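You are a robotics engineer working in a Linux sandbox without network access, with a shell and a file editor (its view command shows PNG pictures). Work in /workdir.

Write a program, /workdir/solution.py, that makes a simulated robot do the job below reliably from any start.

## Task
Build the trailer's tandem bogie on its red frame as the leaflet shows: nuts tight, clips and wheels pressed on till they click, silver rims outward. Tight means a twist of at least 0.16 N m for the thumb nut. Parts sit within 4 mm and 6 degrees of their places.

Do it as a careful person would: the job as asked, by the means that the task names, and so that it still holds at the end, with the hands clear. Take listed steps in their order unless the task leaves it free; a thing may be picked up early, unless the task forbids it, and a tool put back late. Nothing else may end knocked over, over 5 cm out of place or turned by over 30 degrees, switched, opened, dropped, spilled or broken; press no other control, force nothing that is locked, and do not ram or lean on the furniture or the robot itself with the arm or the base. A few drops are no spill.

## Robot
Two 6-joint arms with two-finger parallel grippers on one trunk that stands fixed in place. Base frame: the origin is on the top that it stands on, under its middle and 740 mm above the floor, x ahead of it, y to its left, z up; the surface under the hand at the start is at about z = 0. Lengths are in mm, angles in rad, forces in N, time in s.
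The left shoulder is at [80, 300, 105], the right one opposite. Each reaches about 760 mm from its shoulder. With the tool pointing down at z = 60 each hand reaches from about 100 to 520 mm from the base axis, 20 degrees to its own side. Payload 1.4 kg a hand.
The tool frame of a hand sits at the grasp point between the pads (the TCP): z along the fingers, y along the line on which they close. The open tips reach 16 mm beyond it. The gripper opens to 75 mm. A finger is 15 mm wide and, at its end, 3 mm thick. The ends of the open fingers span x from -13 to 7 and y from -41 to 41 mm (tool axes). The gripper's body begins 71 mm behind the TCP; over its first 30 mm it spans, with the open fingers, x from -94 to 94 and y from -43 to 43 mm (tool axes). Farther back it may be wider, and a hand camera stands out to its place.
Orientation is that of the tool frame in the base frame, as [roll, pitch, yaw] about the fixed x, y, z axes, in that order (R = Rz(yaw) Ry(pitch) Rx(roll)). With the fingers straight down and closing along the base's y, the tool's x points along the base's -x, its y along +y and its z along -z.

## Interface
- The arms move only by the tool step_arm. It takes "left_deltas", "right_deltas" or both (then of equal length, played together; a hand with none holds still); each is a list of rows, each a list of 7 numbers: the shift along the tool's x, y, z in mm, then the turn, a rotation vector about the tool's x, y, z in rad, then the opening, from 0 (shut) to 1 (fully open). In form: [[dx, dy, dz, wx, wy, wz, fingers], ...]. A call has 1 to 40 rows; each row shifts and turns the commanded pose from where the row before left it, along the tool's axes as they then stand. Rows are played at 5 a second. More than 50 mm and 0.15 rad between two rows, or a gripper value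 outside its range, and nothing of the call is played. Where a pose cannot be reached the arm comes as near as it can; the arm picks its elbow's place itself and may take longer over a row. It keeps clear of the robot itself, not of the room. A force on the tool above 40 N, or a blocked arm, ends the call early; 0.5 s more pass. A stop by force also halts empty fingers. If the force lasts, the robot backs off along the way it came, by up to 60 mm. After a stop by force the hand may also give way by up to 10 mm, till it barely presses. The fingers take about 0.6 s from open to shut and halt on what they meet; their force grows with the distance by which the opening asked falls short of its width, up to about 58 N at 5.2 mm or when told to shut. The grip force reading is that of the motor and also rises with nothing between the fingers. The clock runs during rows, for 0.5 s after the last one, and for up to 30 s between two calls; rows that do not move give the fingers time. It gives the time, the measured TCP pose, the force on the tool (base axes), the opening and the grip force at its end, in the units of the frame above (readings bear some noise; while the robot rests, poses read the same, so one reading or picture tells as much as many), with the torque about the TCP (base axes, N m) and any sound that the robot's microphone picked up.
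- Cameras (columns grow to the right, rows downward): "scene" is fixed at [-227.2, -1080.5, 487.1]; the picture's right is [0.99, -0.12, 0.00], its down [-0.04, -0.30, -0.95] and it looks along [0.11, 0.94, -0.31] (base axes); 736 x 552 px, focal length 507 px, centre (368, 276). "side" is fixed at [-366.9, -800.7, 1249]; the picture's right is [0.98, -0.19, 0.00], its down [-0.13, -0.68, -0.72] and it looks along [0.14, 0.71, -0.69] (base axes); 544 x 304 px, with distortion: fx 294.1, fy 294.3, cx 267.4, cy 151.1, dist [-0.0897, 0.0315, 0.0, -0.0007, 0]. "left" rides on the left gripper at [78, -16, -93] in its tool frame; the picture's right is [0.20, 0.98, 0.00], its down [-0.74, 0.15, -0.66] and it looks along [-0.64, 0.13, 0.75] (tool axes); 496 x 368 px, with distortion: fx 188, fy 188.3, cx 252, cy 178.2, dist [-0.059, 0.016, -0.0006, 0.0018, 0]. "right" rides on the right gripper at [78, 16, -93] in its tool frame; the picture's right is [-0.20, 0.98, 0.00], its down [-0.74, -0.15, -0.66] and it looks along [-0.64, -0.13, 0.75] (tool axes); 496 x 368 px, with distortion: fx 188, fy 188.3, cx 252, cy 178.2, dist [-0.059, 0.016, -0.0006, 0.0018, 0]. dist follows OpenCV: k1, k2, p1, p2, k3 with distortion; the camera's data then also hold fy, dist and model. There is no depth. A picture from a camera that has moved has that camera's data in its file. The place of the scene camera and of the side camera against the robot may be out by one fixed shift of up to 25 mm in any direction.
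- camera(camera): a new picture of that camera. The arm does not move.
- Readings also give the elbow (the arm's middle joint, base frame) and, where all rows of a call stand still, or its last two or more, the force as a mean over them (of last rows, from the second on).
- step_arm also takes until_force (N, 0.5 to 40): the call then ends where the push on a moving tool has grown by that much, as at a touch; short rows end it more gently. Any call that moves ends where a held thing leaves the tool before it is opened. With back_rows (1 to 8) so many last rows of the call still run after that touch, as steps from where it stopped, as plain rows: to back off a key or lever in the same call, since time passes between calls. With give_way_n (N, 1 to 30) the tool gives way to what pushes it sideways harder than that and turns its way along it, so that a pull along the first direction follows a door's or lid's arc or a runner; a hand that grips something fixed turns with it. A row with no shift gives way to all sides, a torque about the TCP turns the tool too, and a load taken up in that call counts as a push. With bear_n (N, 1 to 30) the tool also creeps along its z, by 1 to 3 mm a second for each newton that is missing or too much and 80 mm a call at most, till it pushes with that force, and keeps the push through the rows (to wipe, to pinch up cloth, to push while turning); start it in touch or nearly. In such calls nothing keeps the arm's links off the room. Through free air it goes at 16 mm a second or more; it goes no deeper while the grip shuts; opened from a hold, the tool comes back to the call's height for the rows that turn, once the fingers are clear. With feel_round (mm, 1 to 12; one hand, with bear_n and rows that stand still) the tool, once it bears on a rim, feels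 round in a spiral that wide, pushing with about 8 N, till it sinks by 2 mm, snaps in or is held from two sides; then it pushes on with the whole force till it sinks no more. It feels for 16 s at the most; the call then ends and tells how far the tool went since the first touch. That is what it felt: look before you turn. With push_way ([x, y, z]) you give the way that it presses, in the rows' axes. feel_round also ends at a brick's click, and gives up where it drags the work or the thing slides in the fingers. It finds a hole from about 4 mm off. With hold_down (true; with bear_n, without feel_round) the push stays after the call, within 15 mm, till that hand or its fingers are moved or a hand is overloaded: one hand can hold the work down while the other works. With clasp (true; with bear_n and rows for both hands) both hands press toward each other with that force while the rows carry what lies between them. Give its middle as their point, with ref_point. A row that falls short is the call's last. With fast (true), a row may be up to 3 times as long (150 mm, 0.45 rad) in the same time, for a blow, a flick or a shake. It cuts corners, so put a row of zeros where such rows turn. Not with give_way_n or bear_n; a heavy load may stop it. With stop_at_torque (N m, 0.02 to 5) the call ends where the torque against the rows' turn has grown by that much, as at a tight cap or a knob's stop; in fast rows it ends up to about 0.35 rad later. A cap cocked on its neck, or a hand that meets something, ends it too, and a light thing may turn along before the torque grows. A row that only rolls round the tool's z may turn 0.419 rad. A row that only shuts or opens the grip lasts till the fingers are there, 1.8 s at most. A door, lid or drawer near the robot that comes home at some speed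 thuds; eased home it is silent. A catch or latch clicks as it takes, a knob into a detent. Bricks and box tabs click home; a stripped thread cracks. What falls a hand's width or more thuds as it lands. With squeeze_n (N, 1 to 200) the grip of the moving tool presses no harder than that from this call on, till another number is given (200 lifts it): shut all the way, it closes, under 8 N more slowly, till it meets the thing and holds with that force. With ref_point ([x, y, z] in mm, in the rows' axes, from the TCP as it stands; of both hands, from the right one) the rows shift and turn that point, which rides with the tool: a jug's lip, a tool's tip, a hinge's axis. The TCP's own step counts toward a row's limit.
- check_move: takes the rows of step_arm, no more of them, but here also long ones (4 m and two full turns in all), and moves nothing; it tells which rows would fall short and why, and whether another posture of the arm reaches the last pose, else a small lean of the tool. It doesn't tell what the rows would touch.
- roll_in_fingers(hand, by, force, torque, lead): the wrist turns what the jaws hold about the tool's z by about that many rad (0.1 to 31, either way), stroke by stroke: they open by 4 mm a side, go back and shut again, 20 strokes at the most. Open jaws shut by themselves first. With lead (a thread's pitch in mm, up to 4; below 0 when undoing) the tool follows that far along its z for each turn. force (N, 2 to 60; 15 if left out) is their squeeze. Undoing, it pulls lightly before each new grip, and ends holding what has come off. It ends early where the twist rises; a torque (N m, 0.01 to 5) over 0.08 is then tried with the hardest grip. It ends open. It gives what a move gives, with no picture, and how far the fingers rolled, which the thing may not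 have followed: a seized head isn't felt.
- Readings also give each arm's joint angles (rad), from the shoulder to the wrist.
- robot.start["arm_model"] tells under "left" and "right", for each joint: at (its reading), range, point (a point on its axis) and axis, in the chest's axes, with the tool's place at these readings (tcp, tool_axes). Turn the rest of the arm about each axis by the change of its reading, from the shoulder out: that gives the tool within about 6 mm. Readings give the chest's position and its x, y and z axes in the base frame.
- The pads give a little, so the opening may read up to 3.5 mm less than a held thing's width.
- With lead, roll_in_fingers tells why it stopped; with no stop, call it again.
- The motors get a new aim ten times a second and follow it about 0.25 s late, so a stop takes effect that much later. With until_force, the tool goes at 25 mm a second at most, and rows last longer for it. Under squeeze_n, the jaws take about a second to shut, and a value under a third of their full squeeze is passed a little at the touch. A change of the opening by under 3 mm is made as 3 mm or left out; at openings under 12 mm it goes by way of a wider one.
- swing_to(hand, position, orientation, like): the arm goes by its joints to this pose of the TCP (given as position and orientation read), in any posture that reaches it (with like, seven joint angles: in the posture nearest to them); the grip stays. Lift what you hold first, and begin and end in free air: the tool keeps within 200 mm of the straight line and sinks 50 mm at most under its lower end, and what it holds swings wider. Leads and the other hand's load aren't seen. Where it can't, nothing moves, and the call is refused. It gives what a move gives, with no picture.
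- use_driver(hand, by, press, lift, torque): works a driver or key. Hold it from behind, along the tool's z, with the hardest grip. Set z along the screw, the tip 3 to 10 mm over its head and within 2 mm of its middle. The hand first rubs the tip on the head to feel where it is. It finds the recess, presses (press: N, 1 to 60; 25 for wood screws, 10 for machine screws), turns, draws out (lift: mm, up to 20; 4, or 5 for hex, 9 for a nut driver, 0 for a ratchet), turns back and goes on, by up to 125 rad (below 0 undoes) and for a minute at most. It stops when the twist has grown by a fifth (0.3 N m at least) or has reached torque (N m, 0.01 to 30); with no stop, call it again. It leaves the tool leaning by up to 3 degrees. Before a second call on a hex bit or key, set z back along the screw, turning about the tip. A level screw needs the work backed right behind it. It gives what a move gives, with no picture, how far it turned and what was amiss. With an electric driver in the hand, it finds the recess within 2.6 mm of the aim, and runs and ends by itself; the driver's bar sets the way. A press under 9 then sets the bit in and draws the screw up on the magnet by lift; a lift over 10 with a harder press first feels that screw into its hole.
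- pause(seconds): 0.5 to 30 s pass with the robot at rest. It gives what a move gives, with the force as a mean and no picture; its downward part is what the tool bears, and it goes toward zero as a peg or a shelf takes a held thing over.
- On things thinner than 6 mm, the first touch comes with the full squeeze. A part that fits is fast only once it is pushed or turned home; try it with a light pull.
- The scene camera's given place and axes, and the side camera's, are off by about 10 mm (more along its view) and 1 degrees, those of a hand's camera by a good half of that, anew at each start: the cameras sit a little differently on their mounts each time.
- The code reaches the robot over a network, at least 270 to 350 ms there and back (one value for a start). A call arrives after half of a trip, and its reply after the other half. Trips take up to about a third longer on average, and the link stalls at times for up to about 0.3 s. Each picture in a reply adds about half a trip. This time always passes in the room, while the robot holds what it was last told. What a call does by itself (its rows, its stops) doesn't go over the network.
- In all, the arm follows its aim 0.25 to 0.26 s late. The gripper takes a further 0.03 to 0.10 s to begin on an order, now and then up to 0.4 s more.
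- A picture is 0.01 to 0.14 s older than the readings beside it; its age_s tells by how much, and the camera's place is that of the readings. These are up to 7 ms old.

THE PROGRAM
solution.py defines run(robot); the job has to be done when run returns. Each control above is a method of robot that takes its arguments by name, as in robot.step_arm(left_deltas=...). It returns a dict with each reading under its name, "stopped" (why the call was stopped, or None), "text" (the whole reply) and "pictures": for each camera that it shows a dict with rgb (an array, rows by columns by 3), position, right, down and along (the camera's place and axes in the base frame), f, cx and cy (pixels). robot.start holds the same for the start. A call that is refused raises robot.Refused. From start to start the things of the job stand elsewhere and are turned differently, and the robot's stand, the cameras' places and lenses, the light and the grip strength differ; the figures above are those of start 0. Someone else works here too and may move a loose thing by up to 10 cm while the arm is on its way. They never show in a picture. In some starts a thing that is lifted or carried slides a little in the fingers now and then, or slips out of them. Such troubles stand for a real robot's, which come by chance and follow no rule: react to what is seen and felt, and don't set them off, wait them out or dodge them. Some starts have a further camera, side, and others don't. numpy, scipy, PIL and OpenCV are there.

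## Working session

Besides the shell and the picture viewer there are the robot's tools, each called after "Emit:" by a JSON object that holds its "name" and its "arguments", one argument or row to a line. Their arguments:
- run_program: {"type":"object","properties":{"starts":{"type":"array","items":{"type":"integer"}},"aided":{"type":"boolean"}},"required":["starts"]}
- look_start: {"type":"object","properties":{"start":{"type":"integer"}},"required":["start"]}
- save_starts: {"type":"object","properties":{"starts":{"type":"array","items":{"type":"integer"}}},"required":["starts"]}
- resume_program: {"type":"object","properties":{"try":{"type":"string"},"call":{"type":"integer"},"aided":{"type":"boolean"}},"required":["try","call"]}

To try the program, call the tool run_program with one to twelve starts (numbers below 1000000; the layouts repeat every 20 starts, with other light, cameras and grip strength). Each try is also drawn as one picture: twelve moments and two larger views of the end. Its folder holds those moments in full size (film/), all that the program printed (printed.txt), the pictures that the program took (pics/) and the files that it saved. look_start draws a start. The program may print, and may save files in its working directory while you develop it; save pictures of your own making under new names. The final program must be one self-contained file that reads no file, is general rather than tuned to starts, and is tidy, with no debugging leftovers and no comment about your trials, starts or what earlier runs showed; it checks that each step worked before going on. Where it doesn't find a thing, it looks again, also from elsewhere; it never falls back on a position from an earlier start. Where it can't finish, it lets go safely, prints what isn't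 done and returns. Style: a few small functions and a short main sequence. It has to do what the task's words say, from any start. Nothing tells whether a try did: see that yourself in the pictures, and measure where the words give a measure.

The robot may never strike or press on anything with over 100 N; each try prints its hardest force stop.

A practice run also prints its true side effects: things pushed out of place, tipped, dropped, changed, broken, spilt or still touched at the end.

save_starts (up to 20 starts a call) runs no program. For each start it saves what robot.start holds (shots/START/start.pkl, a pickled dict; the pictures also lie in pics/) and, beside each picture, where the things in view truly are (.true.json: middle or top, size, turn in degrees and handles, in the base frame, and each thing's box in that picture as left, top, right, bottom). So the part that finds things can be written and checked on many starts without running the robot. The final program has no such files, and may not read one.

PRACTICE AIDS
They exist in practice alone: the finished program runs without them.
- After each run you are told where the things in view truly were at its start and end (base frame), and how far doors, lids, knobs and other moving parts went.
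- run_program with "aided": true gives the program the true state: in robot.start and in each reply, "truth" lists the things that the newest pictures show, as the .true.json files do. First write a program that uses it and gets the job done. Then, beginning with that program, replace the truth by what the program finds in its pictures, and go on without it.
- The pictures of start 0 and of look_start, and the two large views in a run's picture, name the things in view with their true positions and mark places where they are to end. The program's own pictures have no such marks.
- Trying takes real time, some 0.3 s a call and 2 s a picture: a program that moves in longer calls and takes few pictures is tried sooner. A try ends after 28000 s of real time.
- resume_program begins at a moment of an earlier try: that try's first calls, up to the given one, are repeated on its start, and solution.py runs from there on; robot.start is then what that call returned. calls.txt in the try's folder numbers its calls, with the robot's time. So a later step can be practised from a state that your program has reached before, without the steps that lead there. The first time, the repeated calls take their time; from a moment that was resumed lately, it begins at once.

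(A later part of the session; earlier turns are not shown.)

```bash
cd /workdir && ls && wc -l src/*.py dev/*.py && cat dev/config.json
```

```text
dev
pics
runs
shots
solution.py
src
start0
   118 src/a_geometry.py
   190 src/b_shapes.py
   206 src/c_vision.py
   118 src/d_calibration.py
   149 src/e_finding.py
    77 src/f_heights.py
   163 src/g_motion.py
    90 src/h_bench.py
   209 src/i_planning.py
   344 src/j_steps.py
   207 dev/base.py
     8 dev/build.py
    24 dev/calfit.py
    14 dev/cam.py
    16 dev/crop.py
    93 dev/debug.py
     9 dev/det.py
    15 dev/e1.py
   102 dev/geo.py
   111 dev/hx.py
    32 dev/kin.py
    44 dev/lab.py
    26 dev/layouts.py
     7 dev/mk.py
    34 dev/plan.py
    10 dev/show.py
  1775 dev/sol.py
    20 dev/t.py
    17 dev/t2.py
   100 dev/vis.py
    31 dev/xarm.py
    30 dev/xlib.py
  4389 total
{"until":"thumb nut"}
```

```bash
cd /workdir && cat src/j_steps.py
```

```text
# ---------------------------------------------------------------- looking, picking, mounting

def look_round(bench, arm, point, radius, sides):
    """Pictures of a place from about these sides."""
    bench.use(arm)
    views = []
    for side in sides:
        tool = viewpoint(bench, arm, point, radius, unit(Z + side), views)
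        with shunning(bench, arm, tool):
            arm.travel(bench.room(), tool, None if arm.part else WIDEST)
        views.append(arm.look())
    return views


@contextmanager
def shunning(bench, arm, tool):
    """Keeps the arm away, from now on, from a pose at which a step goes wrong."""
    try:
        yield
    except Trouble:
        bench.shunned.append((arm, tool))
        raise


def nearest_arm(bench, point):
    return min(bench.arms, key=lambda arm: length(place(arm.base) - point))


def lose(bench, part):
    """Gives up what was known of a part's place."""
    bench.parts.remove(part)
    bench.last_seen = place(part.pose) * [1, 1, 0]
    for arm in bench.arms:
        arm.part = None if arm.part is part else arm.part
    raise Trouble(f"the {part.kind.name} isn't where it was")


def search(bench, kind):
    """Looks for a missing part: round where it was last seen, or else over the whole table."""
    point, bench.last_seen = bench.last_seen, None
    if point is not None:
        views = look_round(bench, nearest_arm(bench, point), point, 140, (.5 * Y, -.5 * Y, -.5 * X, .5 * X))
    else:
        views = []
        for arm in bench.arms:
            bench.use(arm)
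            for q in mirrored(arm, SURVEY + RNG.uniform(-4, 4, SURVEY.shape) * [1, 0, 0, 0, 0, 1] * DEG):
                arm.travel(bench.room(), arm.tool(q), 0)
                views.append(arm.look())
    bench.search(kind, views)


def inspect(bench, arm, part):
    """Takes a part's pose from close by."""
    kind, point = part.kind, place(part.pose)
    side = unit(part.pose[:3, :3] @ kind.across * [1, 1, 0] + .01 * Y) * (1.3 if kind is WHEEL else .8)
    views, screens = look_round(bench, arm, point, kind.shape.radius, (side, -side)), bench.near(point, part)
    found = examine(kind, point, views, screens, 6 + kind.shape.radius / 8, [part.pose])
    log("inspect", kind.name, arm.side, show(found.pose), round(found.quality, 2), place(found.pose) - point)  #D
    if not distinct([found], bench.things(part), .42):
        bench.mistaken.append((WASHER.shape, part.pose))
        lose(bench, part)
    if kind is WHEEL:
        found.pose = found.pose if found.pose[:3, 2] @ part.pose[:3, 2] > 0 else found.pose @ FLIP
        turn_silver_up(found, views, screens)
    part.pose, part.quality = found.pose, found.quality
    part.seen_by.append(arm)


def presence(shape, T, view, screens, doubt):
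    """Fits a pose in one picture; returns it with how well edges and paints agree."""
    T, share, _ = refine([(shape, view)], T, doubt, reaches=(4, 3, 2, 2), screens=screens)
    return T, share ** .6 * max(likeness(shape, T[None], [view])[0], 0) ** .4


def pick(bench, arm, part, tool, grasp):
    """Grips a loose part."""
    kind, grip = part.kind, inv(part.pose) @ tool
    hover = shift(max(apply(part.pose, kind.shape.corners)[:, 2].max() + 28 - tool[2, 3], 25) * Z) @ tool
    arm.travel(bench.room(), hover, grasp.width + CLEARANCE)
    arm.settle(hover, 2)
    doubt = doubts((1.5, 1.5, .6), (.5, .5, .1 if kind.round and abs(part.pose[2, 2]) > .9 else 2))
    T, quality = presence(kind.shape, part.pose, arm.look(), bench.near(place(part.pose), part), doubt)
    log("hover", kind.name, round(quality, 2), difference(T, part.pose)[:3], difference(T, part.pose)[3:] / DEG, show(tool))  #D
    if quality < .3:
        raise Trouble(f"the {kind.name} has moved")
    part.pose, tool = T, T @ grip
    left = arm.creep(tool, -Z, 7)
    if left > kind.play[0]:
        raise Trouble("the fingers met something")
    arm.settle(shift(max(left, 0) * Z) @ tool, 1.2, 3)
    planned = inv(grip @ shift(PAD) @ turn(X, -grasp.slant) @ shift(-PAD))
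    held = nudge(planned, difference(inv(arm.pose) @ T, inv(grip)) * [1, 0, 1, 0, 1, 0])
    arm.grip(0)
    log("gripped", round(left, 1), arm.opening, difference(held, planned)[:3])  #D
    if not grasp.width - (9 if grasp.slant else 4) < arm.opening < grasp.width + 1.5:
        arm.grip(grasp.width + CLEARANCE)
        raise Trouble(f"the grip on the {kind.name} is wrong")
    arm.part, arm.held, arm.grasp = part, held, grasp


def fetch(bench, kind):
    """Picks up the next part of a kind; returns the arm that holds it."""
    if not bench.loose(kind):
        search(bench, kind)
    while bench.loose(kind):
        part, arm, tool, grasp = choose_pick(bench, kind)
        if arm in part.seen_by:
            bench.use(arm)
            part.seen_by = []
            with shunning(bench, arm, tool):
                pick(bench, arm, part, tool, grasp)
            return arm
        inspect(bench, arm, part)
    raise Trouble(f"no {kind.name} is to be seen")


def locate_frame(bench, arm, view):
    """The frame's pose as this picture has it."""
    load = [(arm.part.kind.shape, arm.pose @ arm.held)] if arm.part else []
    screens = load + bench.near(place(bench.frame))[1:]
    level = lying(*bench.frame[:2, 3], np.arctan2(bench.frame[1, 0], bench.frame[0, 0]))
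    T, share, _ = refine([(FRAME, view)], bench.frame, doubts((3, 3, 1.2), (.3, .3, 1.5)), level, (7, 5, 3, 2, 2), screens)
    log("frame", round(share, 2), difference(T, bench.frame)[:3], difference(T, bench.frame)[3:] / DEG)  #D
    if share < .35:
        views = look_round(bench, arm, place(bench.frame), 200, (.4 * Y, -.4 * Y, -.5 * X))
        T = find_frame(views)
        T = T if T[:3, 0] @ bench.frame[:3, 0] > 0 else T @ turn(Z, np.pi)
        T, share, _ = refine([(FRAME, view) for view in views], T, doubts((9, 9, 1), (.1, .1, 4)))
        bench.move_frame(T)
        raise Trouble("the frame has moved")
    bench.move_frame(T)
    return T


def measure_load(arm, view):
    """Takes from a picture how the part sits in the fingers."""
    shape, own = arm.part.kind.shape, copy(view)
    own.pose = arm.mount
    guesses = arm.held, climb(shape, arm.held, [own], doubts((3, .2, 2), (.1, 7, .1)))
    fits = [refine([(shape, own)], T, doubts((1.5, .3, 1), (.5, 3, .5)), arm.held, (4, 3, 2, 2)) for T in guesses]
    T, share, _ = fits[int(fits[1][1] > fits[0][1] + .05)]
    log("load", round(fits[0][1], 2), round(fits[1][1], 2), difference(T, arm.held)[:3], difference(T, arm.held)[3:] / DEG, arm.opening)  #D
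    arm.held = T


def check_load(bench, arm):
    """Notices when the part has left the fingers."""
    if arm.part and arm.opening < 4:
        arm.part.pose = arm.pose @ arm.held
        lose(bench, arm.part)


def let_go(bench, arm):
    part, arm.part = arm.part, None
    arm.relax()
    part.pose = arm.pose @ arm.held
    arm.grip(arm.grasp.width + CLEARANCE)
    return part


def set_down(bench, arm, tool):
    """Lays the held part on the table, to be gripped anew."""
    kind, hover = arm.part.kind, shift(25 * Z) @ tool
    arm.travel(bench.room(), hover)
    check_load(bench, arm)
    measure_load(arm, arm.look())
    arm.settle(hover, 2)
    lowest = min(bottom(kind.shape, tool @ arm.held), apply(tool, finger_points(arm.grasp.width + CLEARANCE))[:, 2].min())
    arm.creep(shift(-(lowest + 1) * Z) @ tool, -Z, 4)
    part = let_go(bench, arm)
    arm.rise(bench.room())
    part.pose = levelled(kind, part.pose)


def lead_in(bench, arm, seat, tool):
    """Brings the held part on to its seat, as far as it goes without force; returns the tool pose for its seat."""
    kind, goal = arm.part.kind, inv(bench.frame) @ tool @ arm.held
    raised = length(place(goal) - place(kind.seats[seat]))
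    away = entry(kind, bench.frame @ goal) * (1 - raised / kind.entry)
    arm.travel(bench.room(), shift(away) @ tool)
    for attempt in range(6):
        for _ in range(3):
            check_load(bench, arm)
            arm.settle(shift(away) @ tool, 1.5)
            view = arm.look()
            measure_load(arm, view)
            tool, before = locate_frame(bench, arm, view) @ goal @ inv(arm.held), tool
            if length(place(tool) - place(before)) < 4:
                break
        aside = np.cross(unit(away), RNG.standard_normal(3))
        aimed = shift(unit(aside) * min(attempt, 3) * .5) @ tool
        arm.settle(shift(away) @ aimed)
        left = arm.creep(aimed, -unit(away), 3) + raised
        log("led in", kind.name, seat, attempt, round(left, 1), difference(arm.pose, aimed)[:3], arm.force, show(tool))  #D
        if left < kind.play[1]:
            return aimed
        arm.relax()
        arm.creep(shift(away) @ tool, unit(away), 8)
    arm.grasp = arm.grasp._replace(mounts=False)
    raise Trouble(f"the {kind.name} doesn't go on")


def press_clip(arm, tool):
    """Presses the held clip down, harder and harder, till it snaps."""
    for force in np.r_[6:40:3, 39, 39]:
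        left = arm.pose[2, 3] - tool[2, 3]
        log("press", force, round(left, 1), difference(arm.pose, tool)[:2], difference(arm.pose, tool)[3:] / DEG, arm.force, arm.sounds[-1])  #D
        if "snap" in arm.sounds:
            return
        arm.press(shift(left * Z) @ tool, -force * Z)
    raise Trouble("the clip doesn't snap")


def deliver(bench, arm):
    """Takes the held part to its seat, or to a stop on the way."""
    seat, tool = choose_drop(bench, arm)
    with shunning(bench, arm, tool):
        if seat is None:
            return set_down(bench, arm, tool)
        arm.sounds = []
        tool = lead_in(bench, arm, seat, tool)
        if arm.part.kind is CLIP:
            press_clip(arm, tool)
    part = let_go(bench, arm)
    part.seat, part.fast = seat, "snap" in arm.sounds
    bench.move_frame(bench.frame)


def screw(bench, nut):
    """Turns a nut down its stud, stroke by stroke, till it is tight."""
    turned, usual = 0, []
    arm, tools = choose_stroke(bench, nut)
    tools = inv(bench.frame) @ tools
    bench.use(arm)
    for stroke in range(60):
        up = shift(max(5.5 - turned / (2 * np.pi), 0) * Z)
        if stroke % 4 == 0:
            arm.travel(bench.room(), shift(20 * Z) @ up @ bench.frame @ tools[0], NUT.widths[0] + CLEARANCE)
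            locate_frame(bench, arm, arm.look())
            arm.creep(up @ bench.frame @ tools[0], -Z, 7)
        path = arm.solved(up @ bench.frame @ tools)
        arm.settle(up @ bench.frame @ tools[0], 1.2, 3)
        arm.grip(0, 15)
        if arm.opening < 18:
            lose(bench, nut)
        opening = arm.opening  #D
        arm.follow(path[1:])
        turned += (len(tools) - 1) * STROKE_STEP
        log("stroke", round(turned / 2 / np.pi, 1), opening, arm.opening, arm.torque, arm.force, difference(arm.pose, up @ bench.frame @ tools[-1])[:3], arm.sounds[-1])  #D
        torque = arm.torque[2]
        arm.relax()
        arm.grip(NUT.widths[0] + CLEARANCE)
        if usual and torque - np.median(usual) > .2:
            return
        usual.append(torque)
        if turned > 8 * 2 * np.pi:
            break
        arm.follow(path[-2::-1])
    raise Trouble("the nut doesn't get tight")


def pinch(bench, wheel):
    """Presses a wheel home between the fingers, against the spring."""
    arm, tool = choose_pinch(bench, wheel)
    grip = inv(bench.frame) @ tool
    bench.use(arm)
    with shunning(bench, arm, tool):
        arm.travel(bench.room(), shift(28 * Z) @ tool, WIDEST)
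        arm.settle(shift(28 * Z) @ tool, 2)
        tool = locate_frame(bench, arm, arm.look()) @ grip
        arm.settle(shift(28 * Z) @ tool)
        if arm.creep(tool, -Z, 4) > 4:
            raise Trouble("the fingers met something")
        arm.sounds = []
        for squeeze in (25, 35, 45, 200):
            if "snap" not in arm.sounds:
                arm.grip(0, squeeze)
                arm.grip(0, squeeze)
                log("pinched", squeeze, arm.opening, arm.sounds)  #D
        arm.grip(WIDEST)
        if "snap" not in arm.sounds:
            raise Trouble("the wheel doesn't snap")


def check_seated(bench, part):
    """Looks whether a part sits on its seat."""
    arm = bench.busy
    arm.rise(bench.room())
    view = arm.look()
    locate_frame(bench, arm, view)
    T, quality = presence(part.kind.shape, part.pose, view, bench.near(place(part.pose), part), doubts(1.5, 1.5))
    log("SEATED", part.kind.name, part.seat, round(quality, 2), difference(T, part.pose)[:3], difference(T, part.pose)[3:] / DEG)  #D


def advance(bench, kind):
    """Takes the next step with the parts of a kind."""
    for part in bench.parts:
        if part.kind is kind and part.seat is not None and not part.checked:
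            if kind in (NUT, WHEEL) and not part.fast:
                (screw if kind is NUT else pinch)(bench, part)
                part.fast = True
            check_seated(bench, part)
            part.checked = True
            return
    deliver(bench, next((arm for arm in bench.arms if arm.part), None) or fetch(bench, kind))


def recover(bench):
    """Brings the arm clear after a step that went wrong."""
    arm = bench.busy
    with suppress(Trouble):
        if arm:
            arm.relax()
            check_load(bench, arm)
    with suppress(Trouble):
        if arm:
            arm.rise(bench.room())


def fit_all(bench, kind):
    """Mounts all parts of a kind; returns whether that worked."""
    for _ in range(12 + 10 * len(kind.seats)):
        if sum(part.kind is kind and part.checked for part in bench.parts) == len(kind.seats):
            return True
        checkpoint(bench, kind)  #D
        try:
            advance(bench, kind)
        except Trouble as trouble:
            print(f"{kind.name}: {trouble}; trying again")
            log("TROUBLE", trouble)  #D
            recover(bench)
    return False


def run(robot):
    bench = Bench(robot)
    for k, kind in enumerate(KINDS):
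        if not fit_all(bench, kind):
            print("Not done:", ", ".join(kind.name + "s" for kind in KINDS[k:]))
            break
    else:
        print("The bogie is built.")
    bench.use(None)
```

```bash
cd /workdir && cat src/a_geometry.py src/b_shapes.py
```

```text
"""Builds the trailer's tandem bogie: springs, washers, thumb nuts, axles, clips, wheels.

Both hand cameras survey the table and calibrate the arms on the red frame. Every part is
found by fitting its shape to pictures, gripped in a way that both its pick and its seat allow
(by way of a free spot on the table if need be), put on, and checked in a picture.
Lengths are in mm, angles in rad; a pose is a 4 x 4 matrix, and most functions take stacks.
"""
import itertools
from collections import namedtuple
from contextlib import contextmanager, suppress
from copy import copy
from functools import cache

import cv2
import numpy as np
from scipy.optimize import least_squares, linear_sum_assignment
from scipy.spatial import ConvexHull
from scipy.spatial.transform import Rotation

RNG = np.random.default_rng(0)
DEG = np.pi / 180
X, Y, Z = np.eye(3)


# ---------------------------------------------------------------- poses and kinematics

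def shift(p):
    p = np.asarray(p, float)
    T = np.zeros(p.shape[:-1] + (4, 4)) + np.eye(4)
    T[..., :3, 3] = p
    return T


def twist(x):
    """The pose of a shift and a rotation vector, given as six numbers."""
    x = np.asarray(x, float)
    T = shift(x[..., :3])
    T[..., :3, :3] = Rotation.from_rotvec(x[..., 3:].reshape(-1, 3)).as_matrix().reshape(x.shape[:-1] + (3, 3))
    return T


def untwist(T):
    w = Rotation.from_matrix(T[..., :3, :3].reshape(-1, 3, 3)).as_rotvec()
    return np.concatenate([T[..., :3, 3], w.reshape(T.shape[:-2] + (3,))], -1)


def turn(axis, angle):
    """The turn about X, Y or Z."""
    k = int(np.argmax(axis))
    i, j = (k + 1) % 3, (k + 2) % 3
    T = np.zeros(np.shape(angle) + (4, 4)) + np.eye(4)
    T[..., i, i] = T[..., j, j] = np.cos(angle)
    T[..., j, i] = np.sin(angle)
    T[..., i, j] = -T[..., j, i]
    return T


def inv(T):
    out = np.zeros(T.shape) + np.eye(4)
    out[..., :3, :3] = T[..., :3, :3].swapaxes(-1, -2)
    out[..., :3, 3:] = -out[..., :3, :3] @ T[..., :3, 3:]
    return out


def apply(T, points):
    return np.asarray(points, T.dtype) @ T[..., :3, :3].swapaxes(-1, -2) + T[..., None, :3, 3]


def place(T):
    return T[..., :3, 3]


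def length(v):
    return np.linalg.norm(v, axis=-1)


def unit(v):
    return v / (length(v)[..., None] + 1e-12)


JOINT_AXES = Z, Y, Y, Y, X, Z
LINKS = shift([[0, 0, 0], [20, 0, 0], [0, 0, 264], [-60, 0, 245], [0, 0, 74], [0, 0, 0]])
TOOL = shift([44, 0, 166.3])
LOWER = np.array([-2.5, -1.536, .4, -1.536, -1.536, -2.059])
UPPER = np.array([2.5, 2.059, 3.054, 1.536, 1.536, 2.059])


def chain(q):
    """The poses of the six joints and of the tool, from the shoulder."""
    poses = [np.eye(4)]
    for k, axis in enumerate(JOINT_AXES):
        poses.append(poses[-1] @ LINKS[k] @ turn(axis, q[..., k]))
    return poses[1:] + [poses[-1] @ TOOL]


def forward(q):
    return chain(q)[-1]


def inverse(T):
    """The joint angles for a tool pose given from the shoulder; NaN where it is too far."""
    wrist = place(T @ inv(TOOL))
    pan = np.arctan2(wrist[..., 1], wrist[..., 0])
    M = turn(Z, -pan) @ T
    roll, pitch = -np.arcsin(np.clip(M[..., 1, 2], -1, 1)), np.arctan2(M[..., 0, 2], M[..., 2, 2]) % (2 * np.pi)
    M = turn(X, -roll) @ turn(Y, -pitch) @ M
    out, up = length(wrist[..., :2]) - 20 - 74 * np.sin(pitch), wrist[..., 2] - 74 * np.cos(pitch)
    upper, fore = 264, np.hypot(60, 245)
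    cosine = (out ** 2 + up ** 2 - upper ** 2 - fore ** 2) / (2 * upper * fore)
    bend = np.arccos(np.where(abs(cosine) < 1, cosine, np.nan))
    lift = np.arctan2(out, up) - np.arctan2(fore * np.sin(bend), upper + fore * np.cos(bend))
    elbow = bend + np.arctan2(60, 245)
    return np.stack([pan, lift, elbow, pitch - lift - elbow, roll, np.arctan2(M[..., 1, 0], M[..., 0, 0])], -1)


def leeway(q):
    """How far the joints are from their nearest limit; negative where out of reach."""
    return np.nan_to_num(np.minimum(q - LOWER, UPPER - q).min(-1), nan=-1)
# ---------------------------------------------------------------- shapes

RED, DARK, GREY, LIGHT, BRASS, ORANGE, ANY = range(7)


def box(x, y, z):
    return np.array(list(itertools.product(x, y, z)), float)


def lathe(*rings, sides=32):
    """The corners of a round body about z, from its (radius, z) rings."""
    a = np.arange(sides) * 2 * np.pi / sides
    return np.concatenate([np.c_[r * np.cos(a), r * np.sin(a), 0 * a + z] for r, z in rings])


class Shape:
    """A body of convex (corners, paint) solids, with points along its edges and on its faces."""

    def __init__(self, *solids):
        self.hulls = [ConvexHull(corners) for corners, _ in solids]
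        self.paints = np.array([paint for _, paint in solids])
        planes = [np.unique(hull.equations.round(5), axis=0) for hull in self.hulls]
        self.planes = np.array([np.resize(p, (max(map(len, planes)), 4)) for p in planes], np.float32)
        self.corners = np.concatenate([hull.points for hull in self.hulls])
        self.radius = length(self.corners).max()
        self.grain = np.sqrt(sum(hull.area for hull in self.hulls) / 500)
        self.edges = self.edge_points(np.clip(self.radius / 25, 1.5, 3))

    def outside(self, points, owner):
        """Which points of the owners' surfaces are neither buried in another solid nor a mere seam."""
        gap = (self.planes[..., :3] @ points.T.astype(np.float32) + self.planes[..., 3:]).max(1)
        gap[owner, np.arange(len(owner))] = 1
        return (gap > np.where(self.paints[:, None] == self.paints[owner], .02, -.02)).all(0)

    def edge_points(self, step):
        """Rows of: point, direction times length, the normals of the two faces, paint."""
        rows = []
        for k, hull in enumerate(self.hulls):
            for f, j in np.argwhere(hull.neighbors > np.arange(len(hull.neighbors))[:, None]):
                first, second = hull.equations[[f, hull.neighbors[f, j]], :3]
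                if first @ second < .9999:
                    a, b = hull.points[np.delete(hull.simplices[f], j)]
                    n = max(1, round(length(b - a) / step))
                    rows += [[*(a + (b - a) * (i + .5) / n), *(b - a) / n, *first, *second, k] for i in range(n)]
        rows = np.array(rows)
        rows = rows[self.outside(rows[:, :3], rows[:, 12].astype(int))]
        rows[:, 12] = self.paints[rows[:, 12].astype(int)]
        return rows

    @cache
    def skin(self, count=9000):
        """Points spread over the faces, and their paints."""
        triangles = np.concatenate([hull.points[hull.simplices] for hull in self.hulls])
        owner = np.repeat(np.arange(len(self.hulls)), [len(hull.simplices) for hull in self.hulls])
        area = np.cumsum(length(np.cross(triangles[:, 1] - triangles[:, 0], triangles[:, 2] - triangles[:, 0])))
        k = np.arange(count) + .5
        which = np.searchsorted(area, k / count * area[-1])
        a, b = np.sqrt(k * .7548777 % 1), k * .5698403 % 1
        points = (np.c_[1 - a, a * (1 - b), a * b][..., None] * triangles[which]).sum(1)
        keep = self.outside(points, owner[which])
        return points[keep], self.paints[owner[which][keep]]

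    def depth(self, points):
        """How deep points lie within the body; negative outside."""
        gaps = self.planes[..., :3] @ points.reshape(-1, 3).T.astype(np.float32) + self.planes[..., 3:]
        return -gaps.max(1).min(0).reshape(points.shape[:-1])

    def hides(self, eye, points, slack=.15):
        """Which points the body hides from the eye."""
        gap = self.planes[..., :3] @ points.T.astype(np.float32) + self.planes[..., 3:] + np.float32(slack)
        slope = self.planes[..., :3] @ (eye - points).T.astype(np.float32)
        entering = slope < -1e-4
        t = -gap / np.where(entering, slope, np.maximum(slope, 1e-4))
        return (np.where(entering, t, 0).max(1).clip(0) < np.where(entering, 1, t).min(1)).any(0)


def frame_shape():
    solids = [(box((-55, 55), (-125, 125), (0, 8)), GREY)]
    solids += [(box((-34, 34), (y - 5.9, y + 5.9), (8, 23.5)), RED) for y in (-105.5, 0, 105.5)]
    for x in (-34, 34):
        solids += [(box((x - 4.9, x + 4.9), (-115, 115), (8, 25.8)), RED),
                   (np.r_[box((x - 10, x + 10), (-34, 34), [25.8]), box((x - 10, x + 10), (-20, 20), [40])], RED),
                   (lathe((3, 40), (3, 69.2), sides=16) + x * X, ANY)]
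        solids += [(box((x + 8 * s, x + 10 * s), (-20, 20), (40, 46.2)), RED) for s in (-1, 1)]
    return Shape(*solids)


def spring_shape():
    leaves = (27.5, -11, -7), (37, -7, -4), (48, -4, -1), (64, -1, 1)
    solids = [(box((-7, 7), (-y, y), z), DARK) for y, *z in leaves] + [(lathe((3.6, .9), (3.6, 1.05), sides=16), DARK)]
    for s in (-1, 1):
        solids.append((box((-7.3, 7.3), (24 * s, 27.5 * s), (-11, 1.3)), LIGHT))
        solids += [(np.r_[box((-7, 7), (5.75 * e, 8.25 * e), (1, 9)), box((-7, 7), (7.2 * e, 8.25 * e), [11.4])]
                    + 52.4 * s * Y, LIGHT) for e in (-1, 1)]
    return Shape(*solids)


def ring_shape(radius, half, hole, side, face):
    solids = [(lathe((radius, .05 - half), (radius, half - .05)), side)]
    for s in (-1, 1):
        solids += [(lathe((radius, s * (half - .1)), (radius, s * half)), face),
                   (lathe((hole, s * (half - .1)), (hole, s * (half + .3)), sides=16), DARK)]
    return Shape(*solids)


def axle_shape():
    solids = [(box((-4.8, 4.8), (-4.8, 4.8), (-43, 43)), DARK)]
    for s in (-1, 1):
        solids += [(lathe((7, 43 * s), (16, 46 * s), (16, 59 * s)), LIGHT),
                   (lathe((3, 59 * s), (3, 86 * s), sides=12), GREY)]
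    return Shape(*solids)


def clip_shape():
    legs = [(box((-7, 7), (9 * s, 12 * s), (-7.5, 4.5)), ORANGE) for s in (-1, 1)]
    return Shape((box((-7, 7), (-12, 12), (4.5, 7.5)), ORANGE), *legs)


def wheel_shape():
    return Shape((lathe((34, -13), (39.6, -12.3), (43, -9), (43, 9), (39.6, 12.3), (34, 13), sides=40), DARK),
                 (lathe((21, 12), (21, 13.3)), ANY), (lathe((21, -12), (21, -13.3)), ANY))


FINGER_RINGS = (16, 7, -4.4, 0, 2.8), (-11, 7.1, -28.5, .8, 7.5), (-56, 7, -68, 3.75, 26.5)
FINGER = np.array([box(x, (inner, outer), [z]) for z, *x, inner, outer in FINGER_RINGS])
FINGER_POINTS = np.concatenate([box((-1, 2, 4.5), (0, 2.8), [16]),
                                *np.linspace(FINGER[0], FINGER[1], 7), *np.linspace(FINGER[1], FINGER[2], 5)[1:]])
BODY_POINTS = np.concatenate([box(np.linspace(-94, 94, 9), np.linspace(-43, 43, 5), [-71]),
                              box((-94, 100), (-40, -20, 0, 20, 40), [-115]),
                              lathe((40, -166), (40, -240), sides=8) - 44 * X])
PAD = np.array([1, 0, 12])
WIDEST = 75


def finger_points(opening):
    """Points on both fingers in the tool frame, for each opening."""
    one = FINGER_POINTS + np.multiply.outer(opening, Y / 2)[..., None, :]
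    return np.concatenate([one, one * [1, -1, 1]], -2)


@cache
def hand_shape(opening):
    """The fingers in the tool frame, with the edges that stand free of the gripper's body."""
    shape = Shape(*[((np.concatenate(FINGER[k:k + 2]) + opening / 2 * Y) * [1, s, 1], DARK) for k in (0, 1) for s in (-1, 1)])
    shape.edges = shape.edges[shape.edges[:, 2] > -42]
    return shape


class Kind:
    """One sort of part, about its own middle.

    A grip is (point between the pads, closing axis, width); the hand may come from any side of that axis,
    and the first grip is the one to mount it with. A part comes to its seat from "entry" mm away. "play" is how
    far the hand may stay above its planned height in picking, and how far the part may stop short of its seat."""

    def __init__(self, name, shape, paint, grips, seats, rests, flips, turns, entry, play):
        self.name, self.shape, self.paint, self.entry, self.play = name, shape, paint, entry, play
        self.seats, self.rests, self.round = np.array(seats), np.array(rests), turns > 2
        self.symmetries = np.concatenate([turn(Z, np.arange(turns) * 2 * np.pi / turns) @ F for F in (SAME, *flips)])
        self.across = grips[0][1]
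        self.widths = np.array([width for *_, width in grips for _ in (1, -1)], float)
        around = turn(Y, np.arange(APPROACHES) * 2 * np.pi / APPROACHES) @ shift(-PAD)
        self.grips = np.array([shift(point) @ ONTO[np.argmax(axis)] @ side @ around
                               for point, axis, _ in grips for side in (SAME, turn(Z, np.pi))])
        fingers = apply(self.grips, finger_points(self.widths + 2)[:, None])
        self.usable = (shape.depth(fingers) < 0).all(-1)


SAME, FLIP, ON_X, ON_Y = np.eye(4), turn(X, np.pi), turn(Y, -np.pi / 2), turn(X, np.pi / 2)
ONTO = turn(Z, np.pi / 2), SAME, ON_Y
APPROACHES = 36
RAILS, AXLES, AXLE_HEIGHT = (-34, 34), (-52.4, 52.4), 57

FRAME = frame_shape()
SPRING = Kind("leaf spring", spring_shape(), DARK, [((0, 0, -3), X, 14)] + [((0, y, 9.2), Y, 16.5) for y in AXLES],
              [shift([x, 0, 51]) for x in RAILS], (SAME, ON_X, FLIP), [], 2, 38, (3, 9.5))
WASHER = Kind("washer", ring_shape(9, 4, 3.5, ANY, LIGHT), LIGHT, [((0, 0, 0), Y, 18)],
              [shift([x, 0, 56]) for x in RAILS], (SAME, ON_Y), [FLIP], 24, 27, (4, 6))
NUT = Kind("thumb nut", ring_shape(12.5, 5.4, 3.3, BRASS, BRASS), BRASS, [((0, 0, 0), Y, 25)],
           [shift([x, 0, 65.5]) for x in RAILS], (SAME, ON_Y), [FLIP], 24, 18, (4, 7.3))
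AXLE = Kind("axle", axle_shape(), DARK, [((0, 0, 0), X, 10)],
            [shift([0, y, AXLE_HEIGHT]) @ turn(Z, np.pi / 2) @ ON_Y for y in AXLES], [ON_Y], [FLIP], 4, 21, (4, 4))
CLIP = Kind("clip", clip_shape(), ORANGE, [((0, 0, 1), Y, 24), ((0, 0, 1), X, 14)],
            [shift([x, y, 60]) for x in RAILS for y in AXLES], (SAME, ON_X, ON_Y, FLIP), [], 2, 19, (4, 8.6))
WHEEL = Kind("wheel", wheel_shape(), DARK, [((0, 25, 0), Z, 26)],
             [shift([72 * s, y, AXLE_HEIGHT]) @ turn(Z, s * np.pi / 2) @ ON_Y for s in (-1, 1) for y in AXLES],
             (ON_Y, SAME), [], 18, 38, (4, 8))
SPRING.usable[2:] &= SPRING.grips[2:, :, 2, 2] < .3
WHEEL.usable &= WHEEL.grips[..., 1, 2] < -.8
KINDS = SPRING, WASHER, NUT, AXLE, CLIP, WHEEL
```

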